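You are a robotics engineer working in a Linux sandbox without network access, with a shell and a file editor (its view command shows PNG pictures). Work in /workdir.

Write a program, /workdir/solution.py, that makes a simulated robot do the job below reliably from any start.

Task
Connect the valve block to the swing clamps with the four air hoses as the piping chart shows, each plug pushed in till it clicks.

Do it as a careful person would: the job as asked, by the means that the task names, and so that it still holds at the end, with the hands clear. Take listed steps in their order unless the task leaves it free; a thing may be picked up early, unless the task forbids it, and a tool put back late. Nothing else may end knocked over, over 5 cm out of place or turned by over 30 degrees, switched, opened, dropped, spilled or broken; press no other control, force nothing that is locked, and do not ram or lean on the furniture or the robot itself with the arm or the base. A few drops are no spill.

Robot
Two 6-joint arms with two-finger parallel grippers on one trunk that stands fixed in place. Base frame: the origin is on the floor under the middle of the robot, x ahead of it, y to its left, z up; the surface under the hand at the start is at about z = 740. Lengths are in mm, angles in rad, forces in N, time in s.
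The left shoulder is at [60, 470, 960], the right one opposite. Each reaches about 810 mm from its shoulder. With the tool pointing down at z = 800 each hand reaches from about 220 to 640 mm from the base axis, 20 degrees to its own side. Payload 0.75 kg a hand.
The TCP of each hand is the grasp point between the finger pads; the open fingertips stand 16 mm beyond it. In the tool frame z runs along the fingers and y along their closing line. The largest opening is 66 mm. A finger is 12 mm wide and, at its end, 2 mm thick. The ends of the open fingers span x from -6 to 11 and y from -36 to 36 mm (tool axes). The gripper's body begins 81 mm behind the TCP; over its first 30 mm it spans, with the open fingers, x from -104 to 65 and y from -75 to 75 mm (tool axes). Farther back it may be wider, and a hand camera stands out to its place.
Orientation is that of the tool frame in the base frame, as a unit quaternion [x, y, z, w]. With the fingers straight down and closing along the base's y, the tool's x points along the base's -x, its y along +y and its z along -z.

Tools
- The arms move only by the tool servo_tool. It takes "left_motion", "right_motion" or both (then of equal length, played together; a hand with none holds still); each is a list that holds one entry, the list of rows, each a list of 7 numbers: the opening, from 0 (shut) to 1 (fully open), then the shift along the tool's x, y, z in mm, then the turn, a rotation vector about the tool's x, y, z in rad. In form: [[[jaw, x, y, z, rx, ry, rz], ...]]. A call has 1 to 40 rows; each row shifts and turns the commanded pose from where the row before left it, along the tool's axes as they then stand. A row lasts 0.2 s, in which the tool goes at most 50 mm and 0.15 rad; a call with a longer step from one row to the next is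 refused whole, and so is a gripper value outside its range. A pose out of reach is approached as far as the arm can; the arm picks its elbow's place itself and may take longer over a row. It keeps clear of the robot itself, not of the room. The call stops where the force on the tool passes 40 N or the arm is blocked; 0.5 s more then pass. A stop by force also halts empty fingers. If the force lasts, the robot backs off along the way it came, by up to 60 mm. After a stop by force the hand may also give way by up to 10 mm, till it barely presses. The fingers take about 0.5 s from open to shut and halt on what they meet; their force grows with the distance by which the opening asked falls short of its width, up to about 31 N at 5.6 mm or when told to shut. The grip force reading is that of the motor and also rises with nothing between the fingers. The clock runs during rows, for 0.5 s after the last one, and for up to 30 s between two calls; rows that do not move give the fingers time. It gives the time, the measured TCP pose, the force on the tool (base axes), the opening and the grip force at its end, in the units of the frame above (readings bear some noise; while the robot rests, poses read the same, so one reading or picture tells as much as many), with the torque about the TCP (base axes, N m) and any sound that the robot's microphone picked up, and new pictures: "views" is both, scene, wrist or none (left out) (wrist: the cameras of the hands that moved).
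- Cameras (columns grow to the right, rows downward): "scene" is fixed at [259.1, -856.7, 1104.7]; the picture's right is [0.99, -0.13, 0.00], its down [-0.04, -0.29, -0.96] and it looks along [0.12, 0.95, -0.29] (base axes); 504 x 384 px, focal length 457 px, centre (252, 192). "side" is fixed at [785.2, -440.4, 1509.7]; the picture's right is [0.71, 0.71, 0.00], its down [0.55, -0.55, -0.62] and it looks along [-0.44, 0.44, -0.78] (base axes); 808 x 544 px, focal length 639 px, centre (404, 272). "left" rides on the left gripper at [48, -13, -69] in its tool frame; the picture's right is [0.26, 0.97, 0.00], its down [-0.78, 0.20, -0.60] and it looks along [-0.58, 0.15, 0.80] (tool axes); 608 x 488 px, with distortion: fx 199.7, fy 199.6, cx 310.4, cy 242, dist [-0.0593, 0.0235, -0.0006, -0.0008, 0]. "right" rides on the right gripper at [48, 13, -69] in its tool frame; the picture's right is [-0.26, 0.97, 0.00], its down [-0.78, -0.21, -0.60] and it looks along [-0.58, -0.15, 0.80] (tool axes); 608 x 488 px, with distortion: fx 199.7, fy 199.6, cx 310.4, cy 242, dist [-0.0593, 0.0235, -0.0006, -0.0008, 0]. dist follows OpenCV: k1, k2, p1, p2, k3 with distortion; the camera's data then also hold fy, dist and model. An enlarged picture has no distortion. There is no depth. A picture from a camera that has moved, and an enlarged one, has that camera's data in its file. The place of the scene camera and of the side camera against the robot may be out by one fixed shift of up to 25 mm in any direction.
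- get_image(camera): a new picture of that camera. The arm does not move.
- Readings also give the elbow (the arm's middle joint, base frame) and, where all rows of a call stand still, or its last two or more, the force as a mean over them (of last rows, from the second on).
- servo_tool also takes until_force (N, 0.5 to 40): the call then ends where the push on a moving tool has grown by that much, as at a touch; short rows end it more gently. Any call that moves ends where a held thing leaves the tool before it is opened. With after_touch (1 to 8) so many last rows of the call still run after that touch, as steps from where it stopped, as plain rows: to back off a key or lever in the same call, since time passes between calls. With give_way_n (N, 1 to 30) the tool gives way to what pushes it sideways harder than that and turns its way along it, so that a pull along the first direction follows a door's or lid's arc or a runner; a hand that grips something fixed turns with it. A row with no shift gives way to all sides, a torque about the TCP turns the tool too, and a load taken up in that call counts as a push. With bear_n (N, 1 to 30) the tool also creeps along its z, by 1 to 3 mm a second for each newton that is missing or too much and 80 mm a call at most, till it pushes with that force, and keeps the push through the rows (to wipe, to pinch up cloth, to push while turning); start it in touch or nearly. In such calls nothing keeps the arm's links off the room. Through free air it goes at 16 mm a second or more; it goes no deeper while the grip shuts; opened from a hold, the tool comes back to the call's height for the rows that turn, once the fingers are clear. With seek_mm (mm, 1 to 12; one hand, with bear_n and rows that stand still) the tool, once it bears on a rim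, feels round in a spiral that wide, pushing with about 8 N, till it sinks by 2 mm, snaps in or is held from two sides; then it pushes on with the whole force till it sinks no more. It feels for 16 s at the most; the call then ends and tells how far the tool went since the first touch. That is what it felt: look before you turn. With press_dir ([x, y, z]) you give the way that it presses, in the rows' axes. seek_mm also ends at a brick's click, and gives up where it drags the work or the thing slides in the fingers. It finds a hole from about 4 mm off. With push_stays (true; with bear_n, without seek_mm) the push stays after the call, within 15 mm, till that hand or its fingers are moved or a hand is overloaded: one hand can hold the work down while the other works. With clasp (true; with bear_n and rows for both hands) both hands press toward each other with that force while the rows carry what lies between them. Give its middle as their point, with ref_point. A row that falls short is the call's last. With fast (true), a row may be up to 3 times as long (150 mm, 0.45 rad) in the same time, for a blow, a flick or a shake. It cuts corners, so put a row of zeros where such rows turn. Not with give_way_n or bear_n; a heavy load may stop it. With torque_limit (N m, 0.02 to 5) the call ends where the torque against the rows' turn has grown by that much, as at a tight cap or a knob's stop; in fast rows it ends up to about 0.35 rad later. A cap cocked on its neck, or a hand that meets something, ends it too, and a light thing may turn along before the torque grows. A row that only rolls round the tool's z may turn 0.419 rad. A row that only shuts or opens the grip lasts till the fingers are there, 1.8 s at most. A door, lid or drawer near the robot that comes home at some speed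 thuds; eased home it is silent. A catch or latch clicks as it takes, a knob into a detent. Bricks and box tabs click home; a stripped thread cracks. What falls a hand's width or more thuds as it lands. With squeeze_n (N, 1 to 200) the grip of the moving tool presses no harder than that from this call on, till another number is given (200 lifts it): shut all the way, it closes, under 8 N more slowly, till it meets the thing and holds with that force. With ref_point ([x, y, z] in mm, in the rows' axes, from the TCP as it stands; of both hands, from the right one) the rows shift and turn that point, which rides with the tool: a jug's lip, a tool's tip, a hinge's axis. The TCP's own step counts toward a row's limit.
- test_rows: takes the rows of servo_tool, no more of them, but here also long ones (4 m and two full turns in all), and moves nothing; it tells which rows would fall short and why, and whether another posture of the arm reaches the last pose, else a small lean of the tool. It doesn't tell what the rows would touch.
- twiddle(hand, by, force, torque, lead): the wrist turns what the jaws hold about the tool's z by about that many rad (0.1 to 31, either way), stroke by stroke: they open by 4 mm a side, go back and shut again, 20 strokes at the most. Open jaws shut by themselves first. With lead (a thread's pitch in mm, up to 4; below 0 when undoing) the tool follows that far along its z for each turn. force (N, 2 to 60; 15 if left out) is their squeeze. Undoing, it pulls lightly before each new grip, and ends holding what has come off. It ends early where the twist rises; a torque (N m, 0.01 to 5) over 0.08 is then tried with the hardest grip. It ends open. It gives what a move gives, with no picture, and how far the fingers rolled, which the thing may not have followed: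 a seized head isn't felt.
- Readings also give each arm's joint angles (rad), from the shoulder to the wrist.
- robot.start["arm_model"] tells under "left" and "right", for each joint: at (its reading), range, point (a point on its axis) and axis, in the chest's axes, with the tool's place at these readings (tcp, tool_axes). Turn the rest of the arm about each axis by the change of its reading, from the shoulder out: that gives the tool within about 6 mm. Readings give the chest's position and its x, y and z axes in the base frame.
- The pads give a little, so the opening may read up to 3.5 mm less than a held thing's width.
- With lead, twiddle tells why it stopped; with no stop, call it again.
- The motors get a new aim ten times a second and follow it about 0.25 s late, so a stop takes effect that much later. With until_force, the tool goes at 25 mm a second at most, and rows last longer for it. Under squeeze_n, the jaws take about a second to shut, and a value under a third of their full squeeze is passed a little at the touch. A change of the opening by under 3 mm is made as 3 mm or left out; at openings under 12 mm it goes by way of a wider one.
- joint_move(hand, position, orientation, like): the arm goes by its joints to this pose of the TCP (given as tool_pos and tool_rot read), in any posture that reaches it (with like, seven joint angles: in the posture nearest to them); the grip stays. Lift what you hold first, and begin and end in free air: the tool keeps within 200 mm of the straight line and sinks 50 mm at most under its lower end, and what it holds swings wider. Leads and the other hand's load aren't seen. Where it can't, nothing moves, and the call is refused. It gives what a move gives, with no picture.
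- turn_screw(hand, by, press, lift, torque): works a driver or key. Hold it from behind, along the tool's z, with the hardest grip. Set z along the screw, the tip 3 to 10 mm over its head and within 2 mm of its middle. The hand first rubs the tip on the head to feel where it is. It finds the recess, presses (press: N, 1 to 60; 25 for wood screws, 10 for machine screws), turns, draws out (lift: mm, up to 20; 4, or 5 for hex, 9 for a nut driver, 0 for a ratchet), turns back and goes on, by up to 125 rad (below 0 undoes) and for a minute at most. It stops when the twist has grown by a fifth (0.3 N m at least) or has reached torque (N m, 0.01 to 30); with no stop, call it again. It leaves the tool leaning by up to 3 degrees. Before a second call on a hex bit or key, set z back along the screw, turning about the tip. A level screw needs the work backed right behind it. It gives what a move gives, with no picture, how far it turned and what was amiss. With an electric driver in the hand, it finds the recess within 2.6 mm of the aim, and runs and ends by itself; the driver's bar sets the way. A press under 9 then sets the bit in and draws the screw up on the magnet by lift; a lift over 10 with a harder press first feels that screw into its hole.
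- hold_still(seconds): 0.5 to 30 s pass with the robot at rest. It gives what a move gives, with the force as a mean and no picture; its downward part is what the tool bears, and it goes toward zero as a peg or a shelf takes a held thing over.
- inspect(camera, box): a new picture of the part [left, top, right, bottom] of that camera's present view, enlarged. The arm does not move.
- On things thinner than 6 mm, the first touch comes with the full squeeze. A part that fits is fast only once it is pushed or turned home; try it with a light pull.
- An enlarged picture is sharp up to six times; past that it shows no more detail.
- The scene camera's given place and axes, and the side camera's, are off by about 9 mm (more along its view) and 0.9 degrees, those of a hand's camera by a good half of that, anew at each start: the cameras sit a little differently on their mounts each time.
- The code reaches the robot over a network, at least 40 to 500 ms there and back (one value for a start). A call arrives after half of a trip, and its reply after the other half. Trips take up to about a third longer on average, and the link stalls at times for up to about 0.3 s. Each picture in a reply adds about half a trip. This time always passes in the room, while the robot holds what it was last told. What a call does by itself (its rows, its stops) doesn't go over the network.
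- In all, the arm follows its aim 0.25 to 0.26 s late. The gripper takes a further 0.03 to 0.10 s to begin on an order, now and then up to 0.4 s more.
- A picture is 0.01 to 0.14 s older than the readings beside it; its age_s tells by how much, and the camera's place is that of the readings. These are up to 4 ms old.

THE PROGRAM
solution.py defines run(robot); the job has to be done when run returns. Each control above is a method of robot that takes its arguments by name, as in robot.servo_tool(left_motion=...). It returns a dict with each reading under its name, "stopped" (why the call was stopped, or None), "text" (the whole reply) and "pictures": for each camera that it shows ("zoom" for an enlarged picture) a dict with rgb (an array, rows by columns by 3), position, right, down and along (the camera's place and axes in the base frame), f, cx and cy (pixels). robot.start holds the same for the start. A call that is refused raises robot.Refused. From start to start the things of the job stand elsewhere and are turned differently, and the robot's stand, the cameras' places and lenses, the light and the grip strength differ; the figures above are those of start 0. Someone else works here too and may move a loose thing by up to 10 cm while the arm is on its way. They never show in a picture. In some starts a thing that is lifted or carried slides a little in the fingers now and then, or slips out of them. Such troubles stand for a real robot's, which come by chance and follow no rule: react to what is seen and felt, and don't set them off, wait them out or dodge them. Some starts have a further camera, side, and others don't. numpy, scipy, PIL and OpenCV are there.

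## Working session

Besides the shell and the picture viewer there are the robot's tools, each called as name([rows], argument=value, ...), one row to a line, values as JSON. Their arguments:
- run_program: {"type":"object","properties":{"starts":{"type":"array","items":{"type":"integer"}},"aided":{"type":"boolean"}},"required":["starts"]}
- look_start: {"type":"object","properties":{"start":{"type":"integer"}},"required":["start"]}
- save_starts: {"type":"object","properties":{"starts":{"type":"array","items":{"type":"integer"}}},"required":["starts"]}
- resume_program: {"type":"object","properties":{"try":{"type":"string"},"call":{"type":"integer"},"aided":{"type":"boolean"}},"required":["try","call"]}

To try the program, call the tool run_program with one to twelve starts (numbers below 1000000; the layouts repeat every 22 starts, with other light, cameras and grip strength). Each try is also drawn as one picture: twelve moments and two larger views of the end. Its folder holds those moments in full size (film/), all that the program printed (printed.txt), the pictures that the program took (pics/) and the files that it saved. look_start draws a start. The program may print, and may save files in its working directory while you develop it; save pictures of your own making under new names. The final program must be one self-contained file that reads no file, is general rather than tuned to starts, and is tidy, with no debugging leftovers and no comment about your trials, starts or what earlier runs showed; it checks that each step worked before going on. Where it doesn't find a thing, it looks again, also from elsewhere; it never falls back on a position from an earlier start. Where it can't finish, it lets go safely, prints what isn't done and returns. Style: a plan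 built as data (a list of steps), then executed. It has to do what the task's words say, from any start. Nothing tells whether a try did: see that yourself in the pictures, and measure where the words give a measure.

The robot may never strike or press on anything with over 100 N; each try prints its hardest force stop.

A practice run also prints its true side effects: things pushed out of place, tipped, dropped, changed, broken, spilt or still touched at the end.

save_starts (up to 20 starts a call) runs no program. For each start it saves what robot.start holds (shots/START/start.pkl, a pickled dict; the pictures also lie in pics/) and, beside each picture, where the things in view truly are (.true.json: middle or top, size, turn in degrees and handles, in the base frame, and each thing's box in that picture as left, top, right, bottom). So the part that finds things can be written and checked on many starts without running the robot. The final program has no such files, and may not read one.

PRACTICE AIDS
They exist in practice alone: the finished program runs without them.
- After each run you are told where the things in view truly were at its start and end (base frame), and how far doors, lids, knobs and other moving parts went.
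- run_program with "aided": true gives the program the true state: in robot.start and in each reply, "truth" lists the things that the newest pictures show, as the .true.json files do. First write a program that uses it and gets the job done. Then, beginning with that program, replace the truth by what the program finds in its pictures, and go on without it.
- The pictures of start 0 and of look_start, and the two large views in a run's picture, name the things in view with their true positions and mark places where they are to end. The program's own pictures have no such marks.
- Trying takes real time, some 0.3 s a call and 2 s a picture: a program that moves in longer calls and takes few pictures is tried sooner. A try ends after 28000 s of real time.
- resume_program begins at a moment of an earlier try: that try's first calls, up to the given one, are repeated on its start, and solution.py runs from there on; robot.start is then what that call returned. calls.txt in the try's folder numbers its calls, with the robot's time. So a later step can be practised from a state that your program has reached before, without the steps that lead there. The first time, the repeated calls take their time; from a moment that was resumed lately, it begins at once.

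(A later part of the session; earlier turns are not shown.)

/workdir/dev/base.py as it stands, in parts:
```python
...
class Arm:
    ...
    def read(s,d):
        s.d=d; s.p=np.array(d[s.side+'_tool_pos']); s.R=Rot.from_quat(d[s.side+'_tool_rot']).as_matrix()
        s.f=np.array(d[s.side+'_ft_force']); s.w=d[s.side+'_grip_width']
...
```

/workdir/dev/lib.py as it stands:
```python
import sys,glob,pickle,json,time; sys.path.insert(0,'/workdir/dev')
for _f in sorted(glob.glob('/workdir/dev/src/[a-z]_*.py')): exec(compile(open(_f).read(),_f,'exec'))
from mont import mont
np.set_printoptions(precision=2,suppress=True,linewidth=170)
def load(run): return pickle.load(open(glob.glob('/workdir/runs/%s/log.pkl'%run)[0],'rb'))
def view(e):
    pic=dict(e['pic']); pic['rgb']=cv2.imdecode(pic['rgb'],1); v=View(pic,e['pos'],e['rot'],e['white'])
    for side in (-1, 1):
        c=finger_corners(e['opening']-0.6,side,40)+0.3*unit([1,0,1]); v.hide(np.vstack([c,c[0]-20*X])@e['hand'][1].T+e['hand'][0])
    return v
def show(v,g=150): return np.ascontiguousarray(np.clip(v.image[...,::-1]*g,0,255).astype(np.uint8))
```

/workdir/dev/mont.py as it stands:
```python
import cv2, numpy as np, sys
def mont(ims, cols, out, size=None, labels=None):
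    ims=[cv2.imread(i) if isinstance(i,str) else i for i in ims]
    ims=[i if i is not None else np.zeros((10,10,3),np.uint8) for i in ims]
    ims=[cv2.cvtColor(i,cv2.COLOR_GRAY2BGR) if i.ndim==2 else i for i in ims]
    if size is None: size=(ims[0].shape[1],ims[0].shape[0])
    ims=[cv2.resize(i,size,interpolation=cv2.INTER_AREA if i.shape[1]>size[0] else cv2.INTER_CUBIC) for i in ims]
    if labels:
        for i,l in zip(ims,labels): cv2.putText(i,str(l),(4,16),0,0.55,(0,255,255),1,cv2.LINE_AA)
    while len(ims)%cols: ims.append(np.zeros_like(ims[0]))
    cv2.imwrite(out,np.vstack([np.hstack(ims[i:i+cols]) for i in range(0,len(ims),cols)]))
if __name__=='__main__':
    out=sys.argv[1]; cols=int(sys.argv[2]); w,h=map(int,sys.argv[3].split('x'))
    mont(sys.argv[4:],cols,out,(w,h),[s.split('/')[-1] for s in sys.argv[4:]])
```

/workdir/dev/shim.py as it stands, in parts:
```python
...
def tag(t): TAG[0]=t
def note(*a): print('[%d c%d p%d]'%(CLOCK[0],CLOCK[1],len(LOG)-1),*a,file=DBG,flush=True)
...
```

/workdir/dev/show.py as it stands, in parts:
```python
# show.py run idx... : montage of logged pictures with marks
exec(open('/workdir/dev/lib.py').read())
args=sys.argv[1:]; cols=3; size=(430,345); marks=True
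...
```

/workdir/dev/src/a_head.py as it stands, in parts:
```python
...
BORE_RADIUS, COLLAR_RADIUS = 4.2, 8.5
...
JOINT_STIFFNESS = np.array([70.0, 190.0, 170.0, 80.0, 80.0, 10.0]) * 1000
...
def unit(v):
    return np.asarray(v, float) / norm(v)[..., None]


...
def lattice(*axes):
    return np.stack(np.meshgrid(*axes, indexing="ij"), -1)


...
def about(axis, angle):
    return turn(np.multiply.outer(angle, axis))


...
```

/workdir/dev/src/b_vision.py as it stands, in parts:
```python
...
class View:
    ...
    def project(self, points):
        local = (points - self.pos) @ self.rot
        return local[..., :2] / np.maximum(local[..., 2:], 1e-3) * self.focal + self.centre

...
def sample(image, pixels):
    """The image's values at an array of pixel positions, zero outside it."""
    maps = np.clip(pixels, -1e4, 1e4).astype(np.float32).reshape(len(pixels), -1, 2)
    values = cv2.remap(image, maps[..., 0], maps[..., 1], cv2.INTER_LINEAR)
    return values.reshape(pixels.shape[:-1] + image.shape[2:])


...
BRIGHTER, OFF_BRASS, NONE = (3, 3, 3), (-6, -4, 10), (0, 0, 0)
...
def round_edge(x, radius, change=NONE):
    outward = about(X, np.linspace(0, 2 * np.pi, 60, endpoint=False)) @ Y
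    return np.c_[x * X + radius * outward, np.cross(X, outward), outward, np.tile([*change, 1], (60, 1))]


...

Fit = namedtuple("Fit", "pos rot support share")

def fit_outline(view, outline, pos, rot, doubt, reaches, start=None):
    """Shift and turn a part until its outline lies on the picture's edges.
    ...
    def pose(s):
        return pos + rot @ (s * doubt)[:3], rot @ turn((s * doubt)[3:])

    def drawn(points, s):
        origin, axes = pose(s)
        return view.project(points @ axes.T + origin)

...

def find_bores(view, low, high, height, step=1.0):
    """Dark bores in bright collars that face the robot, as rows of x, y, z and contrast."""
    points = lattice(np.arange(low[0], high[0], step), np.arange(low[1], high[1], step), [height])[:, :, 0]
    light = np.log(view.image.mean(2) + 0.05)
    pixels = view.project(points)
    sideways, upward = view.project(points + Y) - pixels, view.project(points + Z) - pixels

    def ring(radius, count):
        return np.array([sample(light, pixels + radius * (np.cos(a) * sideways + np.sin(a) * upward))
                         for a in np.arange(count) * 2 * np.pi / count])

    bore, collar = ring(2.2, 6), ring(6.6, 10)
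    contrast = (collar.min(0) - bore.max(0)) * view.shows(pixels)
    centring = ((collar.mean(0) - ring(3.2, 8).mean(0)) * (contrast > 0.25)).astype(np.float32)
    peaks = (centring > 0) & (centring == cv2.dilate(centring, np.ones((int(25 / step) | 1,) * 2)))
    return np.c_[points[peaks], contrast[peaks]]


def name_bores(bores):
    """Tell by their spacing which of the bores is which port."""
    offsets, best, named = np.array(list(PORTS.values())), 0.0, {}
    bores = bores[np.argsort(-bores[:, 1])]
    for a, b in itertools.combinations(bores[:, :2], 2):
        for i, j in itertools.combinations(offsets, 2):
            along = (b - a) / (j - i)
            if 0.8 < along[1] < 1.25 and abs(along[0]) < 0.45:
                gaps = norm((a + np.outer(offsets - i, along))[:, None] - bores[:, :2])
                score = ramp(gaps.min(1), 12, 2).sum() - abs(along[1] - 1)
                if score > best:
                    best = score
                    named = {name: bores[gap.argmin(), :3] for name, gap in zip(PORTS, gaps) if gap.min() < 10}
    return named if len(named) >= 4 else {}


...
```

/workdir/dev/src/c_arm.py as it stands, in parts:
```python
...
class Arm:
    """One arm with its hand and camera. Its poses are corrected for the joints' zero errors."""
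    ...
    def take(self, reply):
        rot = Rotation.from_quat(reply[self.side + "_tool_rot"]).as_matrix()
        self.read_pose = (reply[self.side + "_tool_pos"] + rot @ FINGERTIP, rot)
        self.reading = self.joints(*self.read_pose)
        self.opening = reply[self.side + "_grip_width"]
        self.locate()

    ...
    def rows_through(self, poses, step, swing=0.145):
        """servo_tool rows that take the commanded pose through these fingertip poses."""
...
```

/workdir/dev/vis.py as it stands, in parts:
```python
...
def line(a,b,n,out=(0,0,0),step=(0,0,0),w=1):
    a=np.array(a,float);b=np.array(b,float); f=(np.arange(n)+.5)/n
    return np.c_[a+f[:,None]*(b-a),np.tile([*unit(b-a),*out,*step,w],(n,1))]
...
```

View /workdir/v/a.png

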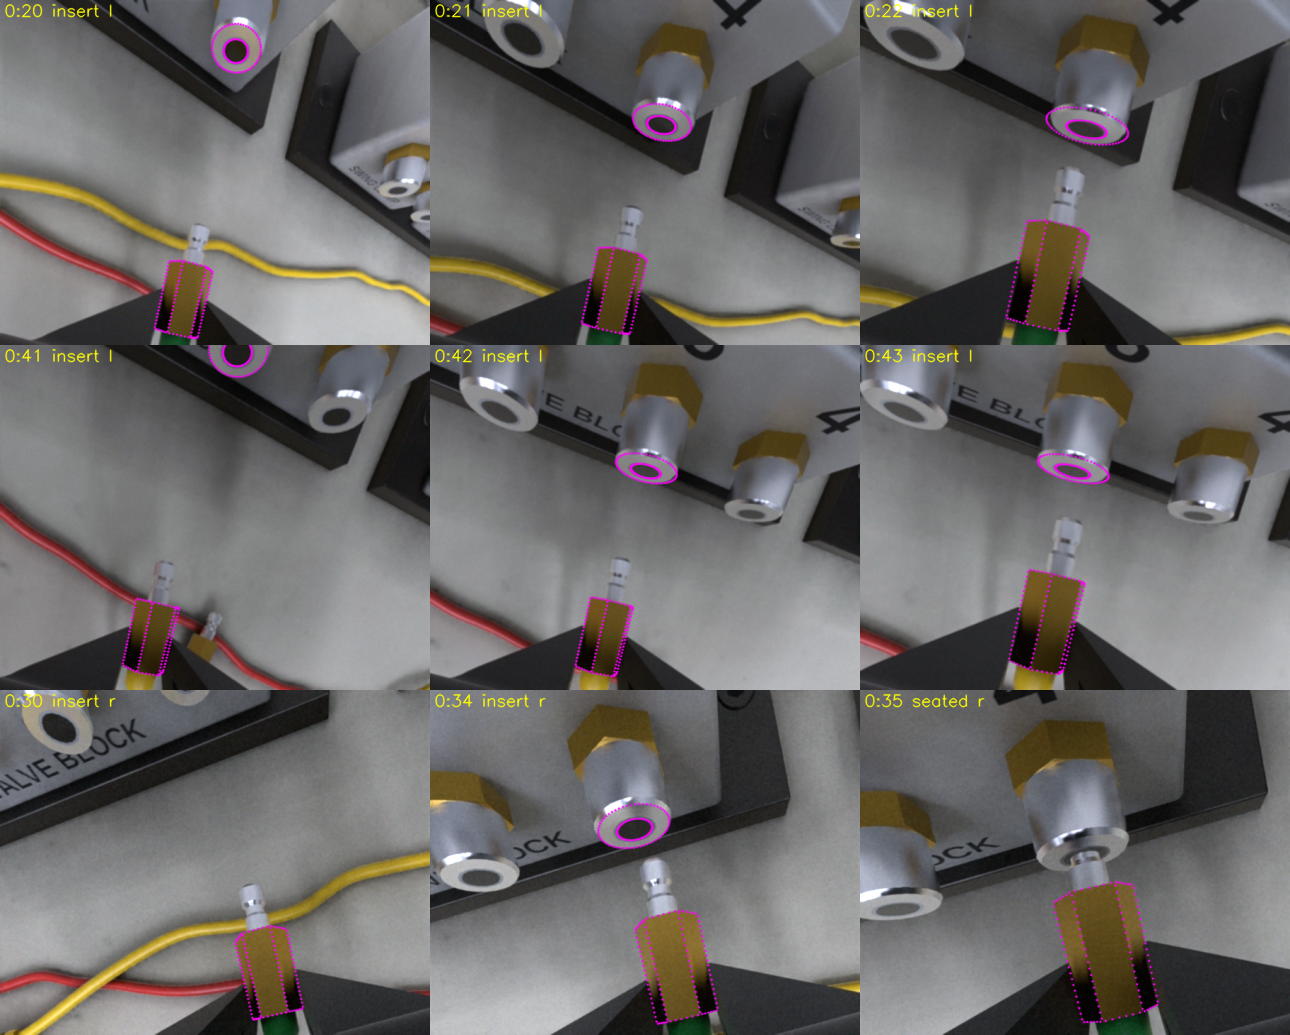

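```bash
cd /workdir; cut -c1-150 runs/022_start0/dbg.txt | sed -n '140,400p' | grep -E "=====|transfer| in | push|relax|pull|!!|SETB| at -1" | sed 's/^\[[0-9]* c[0-9]* /[/' | awk '{printf "%s%s", $0, (/push|relax|pull| in | at /?" |":"\n")}' | sed 's/  */ /g; s/True//g' | cut -c1-900
cat > dev/t9.py <<'E'
exec(open('/workdir/dev/lib.py').read())
import re
ims=[]
for run in sys.argv[1:]:
    L=load(run)
    for l in open(glob.glob('runs/%s/dbg.txt'%run)[0]):
        m=re.match(r'\[.* p(\d+)\] bore \[(.*?)\].*share (.*)',l)
        if m:
            v=view(L[int(m[1])]); p=np.array(m[2].split(),float); g=np.arange(-13,13,.125)
            im=sample(v.image,v.project(p+lattice(-g,-g,[0])[:,:,0][...,[2,1,0]]))
            ims.append(np.clip(im[...,::-1]*130,0,255).astype(np.uint8).copy()); cv2.putText(ims[-1],m[1]+' '+m[3],(2,14),0,.5,(0,255,255))
mont(ims[:42],7,'v/a.png',(184,184))
E
python3 dev/t9.py 022_start0
```

```text
[p54] at -1 [0.2 0.9 0.3] |[p54] in 2 [ 0.2 0.8 -0.7] |[p54] in 4 [ 0.1 1.8 -1.5] |[p55] at -1 [-0.9 0.7 2.5] |[p55] in 2 [ 3.3 -0.3 1.3] |[p55] in 4 [ 4.1 -0.4 1. ] |[p55] push 7 [ 7.5 -0.7 1. ]  |[p55] push 11 [ 9.2 -0.6 1. ]  |[p55] push 15 [10.8 -0.8 -0. ]  |[p55] !! None snap
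[p55] push 18 [15.8 -1.4 1.9] snap  |[p55] relax [15.5 -0.4 1.8] |[p55] pull [15.2 -0.2 2.3] |[p55] relax [15.2 -0.8 2.7] |[p56] ===== 2 blue
[p57] transfer left 0.0 Grasp(heading=84.0, pitch=30, roll=0) [475.7 41.1 780.4 -0.8 30. 0. ] 
[p65] at -1 [-0.4 -0.8 1. ] |[p65] in 2 [2.5 0.4 1.4] |[p65] in 4 [4.6 0.2 1.1] |[p65] push 7 [8.2 0.5 1.4]  |[p65] push 11 [9.3 0.4 1.6]  |[p65] push 15 [10.5 0.4 1.7]  |[p65] !! None snap
[p65] push 18 [14.9 0.4 1.4] snap  |[p65] relax [14.5 0.5 1.2] |[p65] pull [14.3 0.7 1.4] |[p65] relax [14.4 0.8 1.7] |[p66] ===== 1 red
[p67] transfer left 0.0 Grasp(heading=84.0, pitch=30, roll=0) [476.3 81.1 780.4 -0.8 30. 0. ] 
[p75] at -1 [-1. 0.3 0. ] |[p75] in 2 [ 1.1 -0.2 1. ] |[p75] in 4 [ 1.3 -0.6 0.1] |[p76] at -1 [-1. -0.4 0.8] |[p76] in 2 [ 0.3 -1.5 0.1] |[p76] in 4 [ 0.4 -1.5 -0.1] |[p77] at -1 [ 0.1 -0.1 3.6] |[p77] in 2 [1.8 0.3 1.9] |[p77] in 4 [4.1 0.3 1.3] |[p77] push 7 [7.7 0.3 1.3]  |[p77] push 11 [9. 0.3 1.5]  |[p77] push 15 [10.4 0.4 1.4]  |[p77] !! None snap
[p77] push 18 [13.3 0.4 1.8] snap  |[p77] relax [14.4 0.6 1.7] |[p77] pull [13.9 0.3 1.5] |[p77] relax [14.1 0.4 1.5] |[p78] ===== A blue
[p79] transfer right 0.0 Grasp(heading=-104.0, pitch=30, roll=0) [ 473. -150.9 780.4 -0.8 30. 0. ] 
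[p87] at -1 [-1.9 -0.4 -0.1] |[p87] in 2 [ 3. -0.2 1.2] |[p87] in 4 [ 4.3 -0.3 1.1] |[p87] push 7 [ 5.3 -0.4 1. ]  |[p87] push 11 [ 8.4 -0.6 1.4]  |[p87] push 15 [ 9.7 -0.6 1.7]  |[p87] push 18 [10.7 -0.8 1.6]  |[p87] !! None snap
[p87] push 21 [14.8 -0.8 2.1] snap  |[p87] relax [14.5 -0. 2.3] |[p87] pull [14.1 0.3 2.4] |[p87] relax [14.3 -0.1 2.3] |[p88] ===== B red
[p89] transfer right 0.0 Grasp(heading=-116.0, pitch=30, roll=0) [ 472.4 -190.9 780.4 -0.8 30. 0. ] 
[p97] at -1 [-2. -0.5 0.4] |[p97] in 2 [ 2. -0. 1.3] |[p97] in 4 [ 2.3 -0.1 1.3] |[p97] push 7 [ 5.1 -0.2 1.5]  |[p97] push 11 [ 8.6 -0.7 1.8]  |[p97] push 15 [ 9.7 -0.5 1.5]  |[p97] !! None snap
[p97] push 18 [14.5 -0.8 2.1] snap  |[p97] relax [14.4 -0.3 2. ] |[p97] pull [14.1 -0.2 2.4] |[p97] relax [14. -0.3 2.7] |[p98] ===== C green
[p99] transfer right 2.6 Grasp(heading=-56.0, pitch=30, roll=-10) [ 471.4 -261.5 780.5 -0.8 30. -10. ] 
[p107] at -1 [-1.4 -0.2 -0.6] |[p107] in 2 [ 2.8 -0. -0.7] |[p107] in 4 [4.8 0.2 0.3] |[p107] push 7 [8.6 0.1 0.1]  |[p107] push 11 [10.4 -0.2 0.4]  |[p107] push 15 [12.1 -0. 0.2]  |[p107] !! None snap
[p107] push 18 [16.1 -0.4 0.6] snap  |[p107] relax [15.9 0.3 0.5] |[p107] pull [15.3 0.5 0.9] |[p107] relax [15.5 0.4 0.7] |[p108] ===== D yellow
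[p109] transfer right 0.2 Grasp(heading=-56.0, pitch=30, roll=0) [ 470.8 -301.5 780.5 -0.8 30. -10. ] 
[p117] at -1 [-2.1 -1.3 -0.8] |[p117] in 2 [3.2 0.4 1.3] |[p117] in 4 [ 4.8 -0.1 1.3] |[p117] push 7 [ 7.3 -0.1 1.7]  |[p117] push 11 [ 9.4 -0.2 2.1]  |[p117] push 15 [10.5 -0.4 2.2]  |[p117] !! None snap
[p117] push 18 [14.7 -0.1 2.6] snap  |[p117] relax [14.6 0.3 2.5] |[p117] pull [14.2 0.4 2.7] |[p117] relax [14.4 0.4 2.9] |
```

View /workdir/v/a.png

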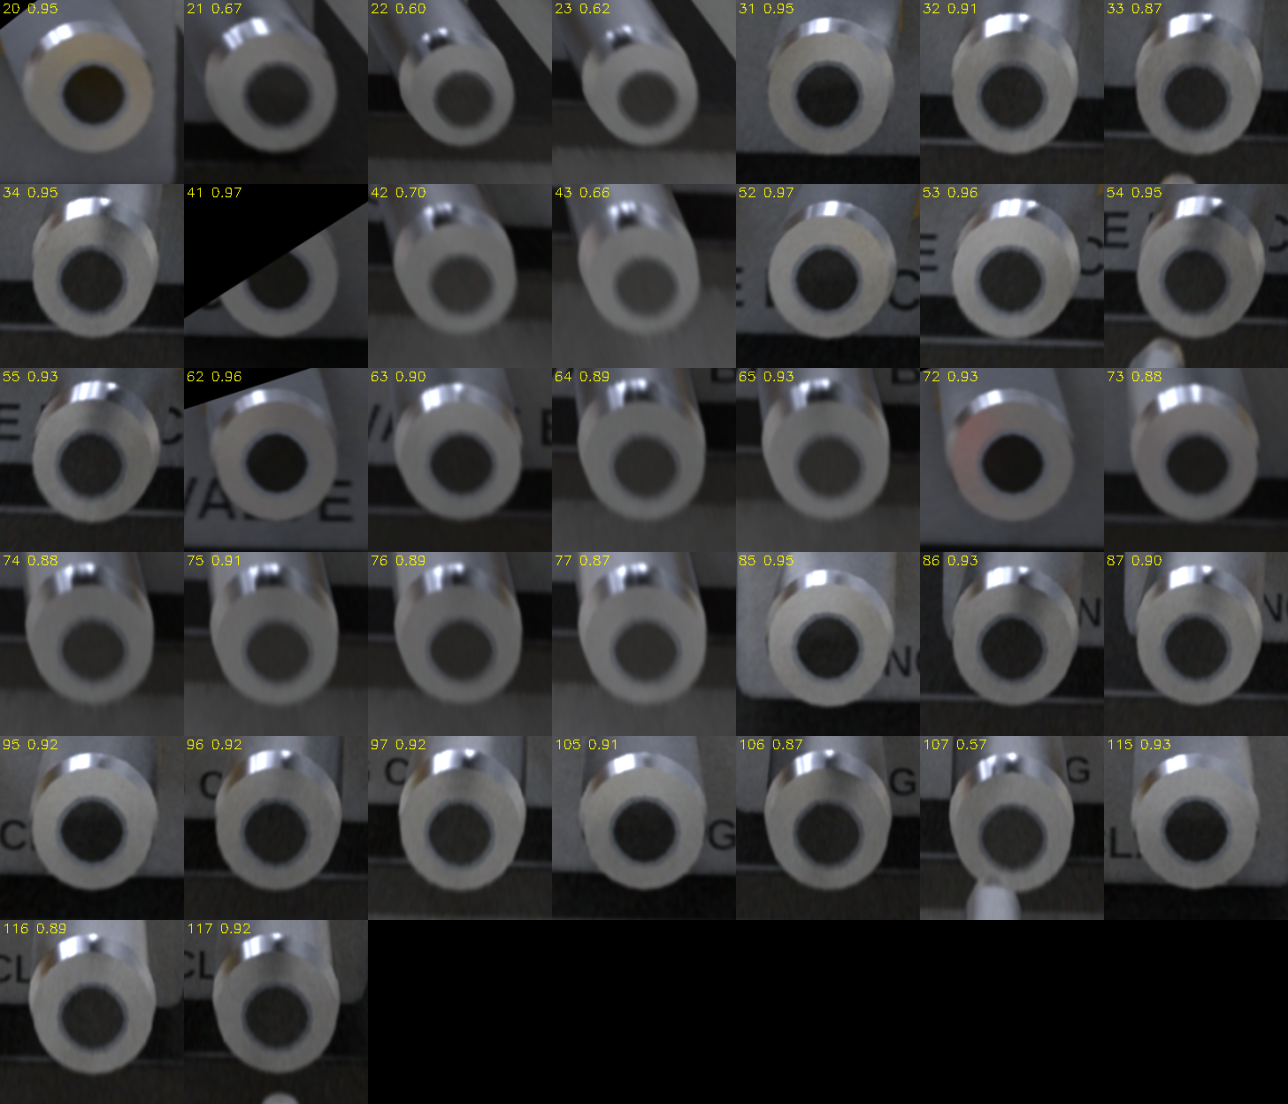

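```bash
cd /workdir; cat > dev/t10.py <<'E'
exec(open('/workdir/dev/lib.py').read())
import re
P=[]
for run in sys.argv[1:]:
    L=load(run)
    for l in open(glob.glob('runs/%s/dbg.txt'%run)[0]):
        m=re.match(r'\[.* p(\d+)\] bore \[(.*?)\].*share (.*)',l)
        if m and float(m[3])>.9: P.append((view(L[int(m[1])]),np.array(m[2].split(),float)))
def prof(x,angs,rs):
    out=0
    for v,p in P:
        pts=p+x*X+rs[:,None,None]*(about(X,np.radians(angs))@Y)[None]
        im=sample(v.image,v.project(pts)).mean(2); out=out+np.abs(np.gradient(im,axis=0)).mean(1)
    return out/len(P)*1000
rs=np.arange(3.5,11,.1)
for x,angs in ((0,np.r_[-15:16:5,165:196:5]),(0,np.r_[-120:-60:5]),(0,np.r_[60:120:5]),(1.5,np.r_[60:120:5]),(8,np.r_[-10:11:5,170:191:5])):
    p=prof(x,angs,rs); print(x,angs[0],[(round(float(rs[i]),1),round(float(p[i]))) for i in range(1,len(p)-1) if p[i]>p[i-1] and p[i]>p[i+1] and p[i]>8])
v,p=P[3]; 
ims=[]
for v,p in P[2:20:3]:
    e=unit((v.pos-p)*[0,1,1]); s=np.cross(X,e)
    g=lattice(np.arange(26,-4,-.08),np.arange(-15,15,.08)); im=sample(v.image,v.project(p+g[...,:1]*X+g[...,1:]*s)); im=np.clip(im[...,::-1]*150,0,255).astype(np.uint8).copy()
    for y in (-10,10): cv2.line(im,(int((y+15)/.08),0),(int((y+15)/.08),400),(255,0,255),1)
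    for x in range(0,25,5): cv2.line(im,(0,int((26-x)/.08)),(40,int((26-x)/.08)),(255,0,255),1)
    ims.append(im)
mont(ims,3,'v/a.png')
E
python3 dev/t10.py 022_start0
```

```text
0 -15 [(4.3, 56), (8.5, 56)]
0 -120 [(4.8, 48), (8.6, 66)]
0 60 [(3.8, 54), (4.6, 32), (8.6, 84), (10.5, 59)]
1.5 60 [(6.9, 59), (8.0, 33), (8.8, 108), (9.6, 9)]
8 -10 [(4.1, 16), (4.8, 18), (9.3, 16)]
```

View /workdir/v/a.png

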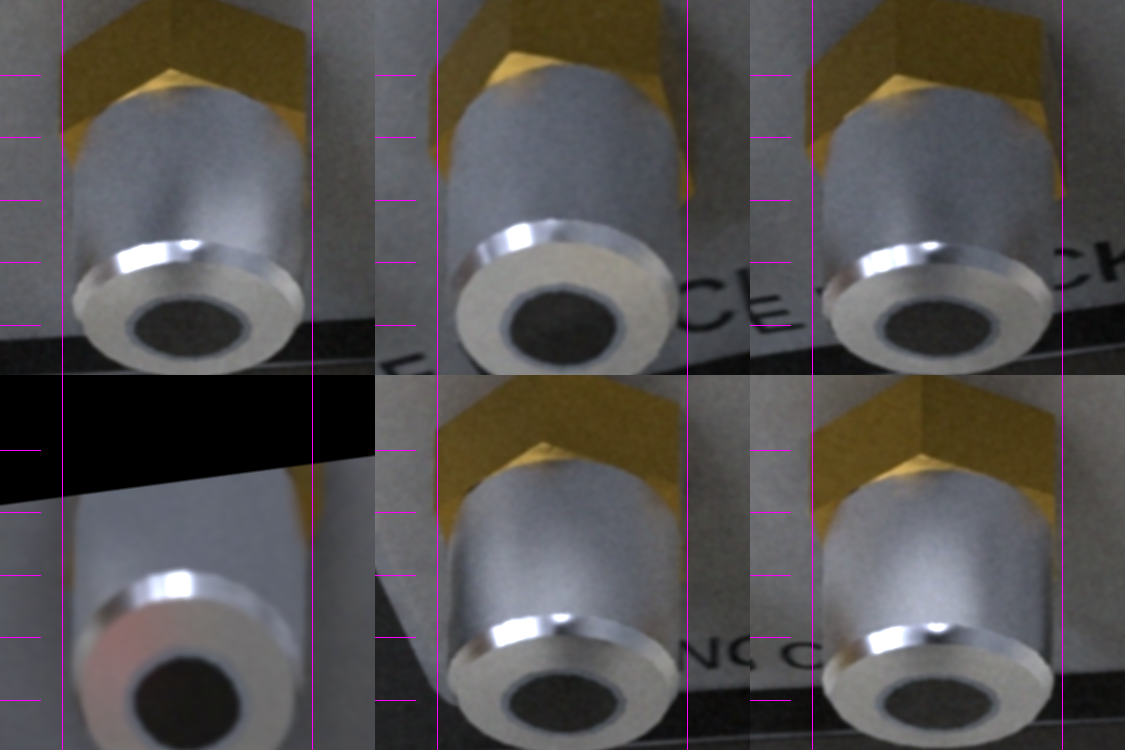

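```bash
cd /workdir; python3 - <<'E'
p='dev/src/b_vision.py'; s=open(p).read()
s=s.replace('''Fit = namedtuple''','''def port_outline(eye):
    """A port's bore, its face and the bevel behind that. The origin is the mouth; x runs inward."""
    bevel = round_edge(1.2, 9.15)
    return np.vstack([round_edge(-0.2, BORE_RADIUS, BRIGHTER), round_edge(0, COLLAR_RADIUS),
                      bevel[bevel[:, 6:9] @ unit(eye * [0, 1, 1]) > 0.3]])


Fit = namedtuple''')
s=s.replace('''def name_bores(bores):''','''def find_port(view, expected, axes, doubt):
    """The mouth of the port that is expected at this point, give or take doubt; None if unseen."""
    bores = find_bores(view, expected[:2] - 17, expected[:2] + 17, expected[2], 0.5)
    if not len(bores):
        return None
    bore, spread = bores[bores[:, 3].argmax(), :3], [4, 4, 0.1, 1e-4, 0.03, 0.03]
    bore = fit_outline(view, lambda eye: round_edge(0, 4.5, BRIGHTER), bore, axes, spread, [12, 8, 5, 3]).pos
    fits = [fit_outline(view, port_outline, bore + depth * unit(view.pos - bore), axes, [3, 3, 3, *spread[3:]], [5, 4, 3, 3])
            for depth in np.linspace(-doubt, doubt, 5)]
    best = max(fits, key=lambda fit: fit.support)
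    drawn(view, port_outline, best) #DBG
    return best if best.share > 0.45 else None


def name_bores(bores):''')
s=s.replace("def find_bores(view, low, high, height, step=1.0):","def find_bores(view, low, high, height, step=1.0):")
open(p,'w').write(s)
p='dev/lib.py'; s=open(p).read()
s+="\ndef drawn(*a): pass\ndef note(*a): print(*a)\ndef tag(t): pass\n"
open(p,'w').write(s)
E
cat > dev/t11.py <<'E'
exec(open('/workdir/dev/lib.py').read())
import re
for run in sys.argv[1:]:
    L=load(run)
    for l in open(glob.glob('runs/%s/dbg.txt'%run)[0]):
        m=re.match(r'\[.* p(\d+)\] bore \[(.*?)\].*share (.*)',l)
        if '=====' in l: print(l.strip()); first=None
        if 'no bore' in l:
            i=int(re.match(r'\[.* p(\d+)\]',l)[1]); print(i,'none')
        if m:
            v=view(L[int(m[1])]); p=np.array(m[2].split(),float); first=p if first is None else first
            f=find_port(v,first,np.eye(3),6); print(m[1],p,m[3],'->',f and (f.pos,round(f.share,2)))
E
python3 dev/t11.py 022_start0 | sed 's/array//; s/np.float64//'
```

```text
[53 c55 p14] ===== 4 green
20 [489.5 -40.7 783. ] 0.95 -> (([489.05, -40.46, 783.39]), (0.92))
21 [487.6 -40.3 784.2] 0.67 -> (([487.78, -40.42, 783.91]), (0.82))
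22 [482.  -33.3 796.3] 0.60 -> (([487.93, -40.61, 783.49]), (0.65))
23 [482.  -33.2 797.6] 0.62 -> (([487.95, -40.69, 783.86]), (0.69))
[152 c102 p24] ===== 4 green
30 none
31 [487.9 -34.9 785.5] 0.95 -> (([487.48, -34.96, 785.87]), (0.9))
32 [487.3 -34.6 786.5] 0.91 -> (([487.12, -34.66, 786.71]), (0.93))
33 [486.9 -34.7 786.3] 0.87 -> (([486.58, -34.79, 786.7 ]), (0.88))
34 [487.2 -34.6 786.5] 0.95 -> (([487.08, -34.65, 786.65]), (0.9))
[257 c159 p35] ===== 3 yellow
41 [489.8  -1.1 784.4] 0.97 -> (([490.2 ,  -1.5 , 783.63]), (0.95))
42 [486.    1.8 790.4] 0.70 -> (([488.52,  -0.19, 783.66]), (0.74))
43 [485.8   2.4 792. ] 0.66 -> (([488.45,   0.01, 783.5 ]), (0.69))
44 none
[349 c207 p45] ===== 3 yellow
51 none
52 [487.7   5.8 786.4] 0.97 -> (([487.53,   5.75, 786.5 ]), (0.94))
53 [487.3   5.8 786.7] 0.96 -> (([487.37,   5.92, 786.43]), (0.92))
54 [487.1   6.1 786.9] 0.95 -> (([487.  ,   6.01, 787.04]), (0.85))
55 [487.3   6.  787. ] 0.93 -> (([487.26,   6.03, 786.95]), (0.92))
[471 c261 p56] ===== 2 blue
62 [490.3  39.7 783.1] 0.96 -> (([489.71,  39.82, 783.59]), (0.93))
63 [489.4  40.2 783.5] 0.90 -> (([489.28,  40.19, 783.57]), (0.91))
64 [489.2  40.4 783.3] 0.89 -> (([489.19,  40.46, 783.1 ]), (0.84))
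65 [488.9  40.  783.6] 0.93 -> (([488.72,  40.05, 783.88]), (0.86))
[556 c306 p66] ===== 1 red
72 [491.2  79.9 783.1] 0.93 -> (([490.63,  80.03, 783.53]), (0.92))
73 [490.1  80.  783.4] 0.88 -> (([490.06,  79.96, 783.22]), (0.94))
74 [489.8  80.  783.1] 0.88 -> (([489.85,  80.01, 782.79]), (0.85))
75 [489.7  80.2 783. ] 0.91 -> (([489.68,  80.16, 782.68]), (0.88))
76 [489.6  80.  783.4] 0.89 -> (([489.65,  79.96, 783.08]), (0.89))
77 [489.7  80.1 783.6] 0.87 -> (([489.71,  80.04, 783.29]), (0.88))
[679 c366 p78] ===== A blue
84 none
85 [ 487.9 -150.8  783.9] 0.95 -> (([ 487.52, -150.84,  784.23]), (0.93))
86 [ 487.  -150.1  785.1] 0.93 -> (([ 486.85, -150.16,  785.22]), (0.9))
87 [ 486.8 -150.1  785.3] 0.90 -> (([ 486.9 , -150.11,  785.07]), (0.89))
[762 c413 p88] ===== B red
94 none
95 [ 487.4 -190.7  784. ] 0.92 -> (([ 487.24, -190.72,  784.13]), (0.9))
96 [ 486.9 -190.2  784.9] 0.92 -> (([ 486.79, -190.17,  784.92]), (0.89))
97 [ 486.9 -190.5  784.8] 0.92 -> (([ 486.64, -190.51,  785.07]), (0.9))
[837 c456 p98] ===== C green
104 none
105 [ 487.5 -261.1  783.1] 0.91 -> (([ 487.07, -261.03,  783.63]), (0.89))
106 [ 486.9 -260.7  784.4] 0.87 -> (([ 486.8 , -260.65,  784.38]), (0.89))
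107 [ 485.9 -260.6  786.9] 0.57 -> (([ 487.06, -260.75,  783.78]), (0.82))
[904 c499 p108] ===== D yellow
114 none
115 [ 487.7 -301.3  783.1] 0.93 -> (([ 487.2 , -301.22,  783.72]), (0.88))
116 [ 486.9 -300.6  784.1] 0.89 -> (([ 486.85, -300.65,  784.  ]), (0.91))
117 [ 486.8 -300.7  784. ] 0.92 -> (([ 486.5 , -300.7 ,  784.46]), (0.89))
```

```bash
cd /workdir; sed -n 144,152p runs/022_start0/calls.txt | cut -c1-200; cat > solution.py <<'E'
import numpy as np
from scipy.spatial.transform import Rotation
def run(robot):
    d=robot.start; R=Rotation.from_quat(d['right_tool_rot']).as_matrix()
    def p(d): print(d['t'],d['right_tool_pos'],d['right_ft_force'],d.get('right_mean force'),d['stopped'],d.get('heard'))
    p(d)
    for f in (15,20,24,27,30):
        d=robot.servo_tool(right_motion=[[[0]*7]*6],bear_n=f,press_dir=(R.T@[1,0,0]).tolist()); p(d)
        if d.get('heard'): break
    print(d['text'][-500:])
E
```

```text
144 210.8 s servo_tool
145 214.4 s servo_tool
146 218.6 s servo_tool
147 222.6 s servo_tool
148 225.8 s servo_tool
149 228.9 s servo_tool
150 231.1 s servo_tool
151 233.7 s servo_tool
152 240.9 s servo_tool
```

resume_program(try="022_start0", call=148)

```text
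start 0: the program ran to its end; ended at 231 s after 3 calls; force stops 0; side effects: air green hose a is still touched; picture: runs/023_start0/film.png
truly, at the start (base frame, mm): red air hose middle [419.0, -2.0, 743.0]; red hose plug middle [458.0, 240.0, 747.0], turned 63.0 degrees; red hose plug middle [381.0, -244.0, 747.0], turned 33.0 degrees; blue air hose middle [336.0, -2.0, 745.0]; blue hose plug middle [371.0, 239.0, 747.0], turned 44.0 degrees; blue hose plug middle [281.0, -242.0, 747.0], turned -95.0 degrees; yellow air hose middle [452.0, -127.0, 744.0]; yellow hose plug middle [410.0, 114.0, 747.0], turned -71.0 degrees; yellow hose plug middle [475.0, -371.0, 747.0], turned 70.0 degrees; green air hose middle [310.0, -125.0, 743.0]; green hose plug middle [306.0, 118.0, 747.0], turned -174.0 degrees; green hose plug middle [317.0, -368.0, 747.0], turned 158.0 degrees
truly, at the end (base frame, mm): red air hose middle [420.0, -2.0, 743.0]; red hose plug middle [458.0, 240.0, 747.0], turned 85.0 degrees; red hose plug middle [381.0, -244.0, 747.0], turned 20.0 degrees; blue air hose middle [327.0, -2.0, 744.0]; blue hose plug middle [371.0, 239.0, 747.0], turned 3.0 degrees; blue hose plug middle [279.0, -243.0, 747.0], turned -100.0 degrees; yellow air hose middle [452.0, -127.0, 744.0]; yellow hose plug middle [410.0, 114.0, 747.0], turned -71.0 degrees; yellow hose plug middle [475.0, -371.0, 747.0], turned 122.0 degrees; green air hose middle [332.0, -154.0, 754.0]; green hose plug middle [486.0, -35.0, 785.0], turned 89.0 degrees; green hose plug middle [321.0, -379.0, 747.0], turned 178.0 degrees; piping chart middle [749.0, -70.0, 873.0], turned -89.0 degrees
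225.8 [461.8, -33.7, 793.8] [-24.5, -9.3, -0.1] None None None
227.6 [462.0, -33.5, 793.8] [-22.9, -6.1, 1.1] [-22.12, -5.32, 0.33] None None
229.3 [463.1, -33.2, 793.7] [-28.3, -11.7, 1.9] [-26.77, -10.75, 1.6] None None
231.1 [471.6, -33.6, 792.5] [-30.5, -14.0, 2.7] [-28.18, -12.46, 1.92] None snap
[0.972, -0.026, 0.235, -0.007]
right_ft_force: [-30.5, -14.0, 2.7]
right_mean force: [-28.18, -12.46, 1.92]
right_moment: [0.04, 0.06, -0.02]
right_grip_width: 14.2
right_grip_force: 31.4
right_joint angles: [0.937, 0.895, 0.0, 1.127, -0.494, 0.885, -1.88]
right_elbow: [221.1, -251.1, 1100.9]
right joints allow a turn about the tool's z of: [4.887, -1.047]
chest position: [-0.3, -0.2, 960.0]
chest axes: [[1.0, 0.0, 0.0005], [0.0, 1.0, 0.0001], [-0.0005, -0.0001, 1.0]]
heard: snap
stops so far: 1
```

```bash
cd /workdir; cat dev/src/[abc]_*.py > solution.py; cat >> solution.py <<'E'

import pickle
np.set_printoptions(precision=1,suppress=True,legacy='1.25')
def run(robot):
    now=robot.start; robot.start=pickle.load(open('/workdir/shots/0/start.pkl','rb'))
    a=Arm(robot,'right'); a.take(now); a.jaw=0
    pos,_=a.pose(a.reading+np.vstack([np.zeros(6),1e-4*np.eye(6)])); dq=(pos[1:]-pos[0])/1e-4@X/JOINT_STIFFNESS
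    print('per N',a.pose(a.reading+dq)[0]-a.pos,dq*1000)
    def p(d): print(d['t'],d['right_tool_pos'],d['right_ft_force'],d.get('right_mean force'),d['stopped'],d.get('heard'))
    q=a.reading.copy(); a.command=a.pose(q+18*dq)
    for f in (21,24,27,30):
        goal=a.pose(q+f*dq); rows=a.rows_through([goal],20); a.command=goal
        d=robot.servo_tool(right_motion=[rows]); print(f,len(rows),end=' '); p(d)
        if d.get('heard') or d['stopped']: break
    d=robot.servo_tool(right_motion=[[[0]*7]*3]); p(d)
    d=robot.servo_tool(right_motion=[[[0]*7]*6],bear_n=20,press_dir=(a.rot.T@[1,0,0]).tolist()); p(d)
    d=robot.servo_tool(right_motion=[[[0]*7]*3]); p(d)
    d=robot.servo_tool(right_motion=[[[0]*7]*3]); p(d)
E
```

```text
(no output)
```

resume_program(try="022_start0", call=148)

```text
start 0: the program ran to its end; ended at 233 s after 6 calls; force stops 1, the hardest at 40 N; side effects: air green hose a is still touched; picture: runs/024_start0/film.png
truly, at the start (base frame, mm): red air hose middle [419.0, -2.0, 743.0]; red hose plug middle [458.0, 240.0, 747.0], turned 63.0 degrees; red hose plug middle [381.0, -244.0, 747.0], turned 33.0 degrees; blue air hose middle [336.0, -2.0, 745.0]; blue hose plug middle [371.0, 239.0, 747.0], turned 44.0 degrees; blue hose plug middle [281.0, -242.0, 747.0], turned -95.0 degrees; yellow air hose middle [452.0, -127.0, 744.0]; yellow hose plug middle [410.0, 114.0, 747.0], turned -71.0 degrees; yellow hose plug middle [475.0, -371.0, 747.0], turned 70.0 degrees; green air hose middle [310.0, -125.0, 743.0]; green hose plug middle [306.0, 118.0, 747.0], turned -174.0 degrees; green hose plug middle [317.0, -368.0, 747.0], turned 158.0 degrees
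truly, at the end (base frame, mm): red air hose middle [420.0, -2.0, 743.0]; red hose plug middle [458.0, 240.0, 747.0], turned 85.0 degrees; red hose plug middle [381.0, -244.0, 747.0], turned 20.0 degrees; blue air hose middle [327.0, -1.0, 744.0]; blue hose plug middle [371.0, 239.0, 747.0], turned 11.0 degrees; blue hose plug middle [279.0, -243.0, 747.0], turned -99.0 degrees; yellow air hose middle [452.0, -127.0, 744.0]; yellow hose plug middle [410.0, 114.0, 747.0], turned -71.0 degrees; yellow hose plug middle [475.0, -371.0, 747.0], turned 122.0 degrees; green air hose middle [331.0, -154.0, 754.0]; green hose plug middle [481.0, -34.0, 784.0], turned 84.0 degrees; green hose plug middle [321.0, -379.0, 747.0], turned 150.0 degrees; piping chart middle [749.0, -70.0, 873.0], turned -89.0 degrees
per N [ 3.3 -2.1  0.8] [-6.2 -0.5 -1.1 -1.7 -0.8 -0. ]
21 1 226.6 [462.3, -33.6, 793.7] [-28.1, -10.0, 0.9] None None None
24 1 227.7 [463.1, -32.8, 794.1] [3.0, 4.3, 1.2] None stopped in row 1 (right hand): the arm was blocked; the commanded pose is now the measured one None
228.9 [463.0, -32.9, 794.1] [1.2, 3.8, 1.4] [1.73, 3.66, 1.15] None None
230.9 [464.8, -31.5, 789.9] [1.6, 5.6, 4.0] [-16.72, -15.56, 6.1] stopped in row 6 (right hand): the force on the tool passed its limit at 40 N (the readings are from after the stop); the commanded pose is now the measured one None
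232.1 [464.7, -31.7, 789.9] [-0.8, -0.3, 2.1] [-0.72, 0.25, 2.36] None None
233.3 [464.7, -31.7, 789.9] [-1.5, 0.1, 1.4] [-0.87, -0.28, 1.92] None None
```

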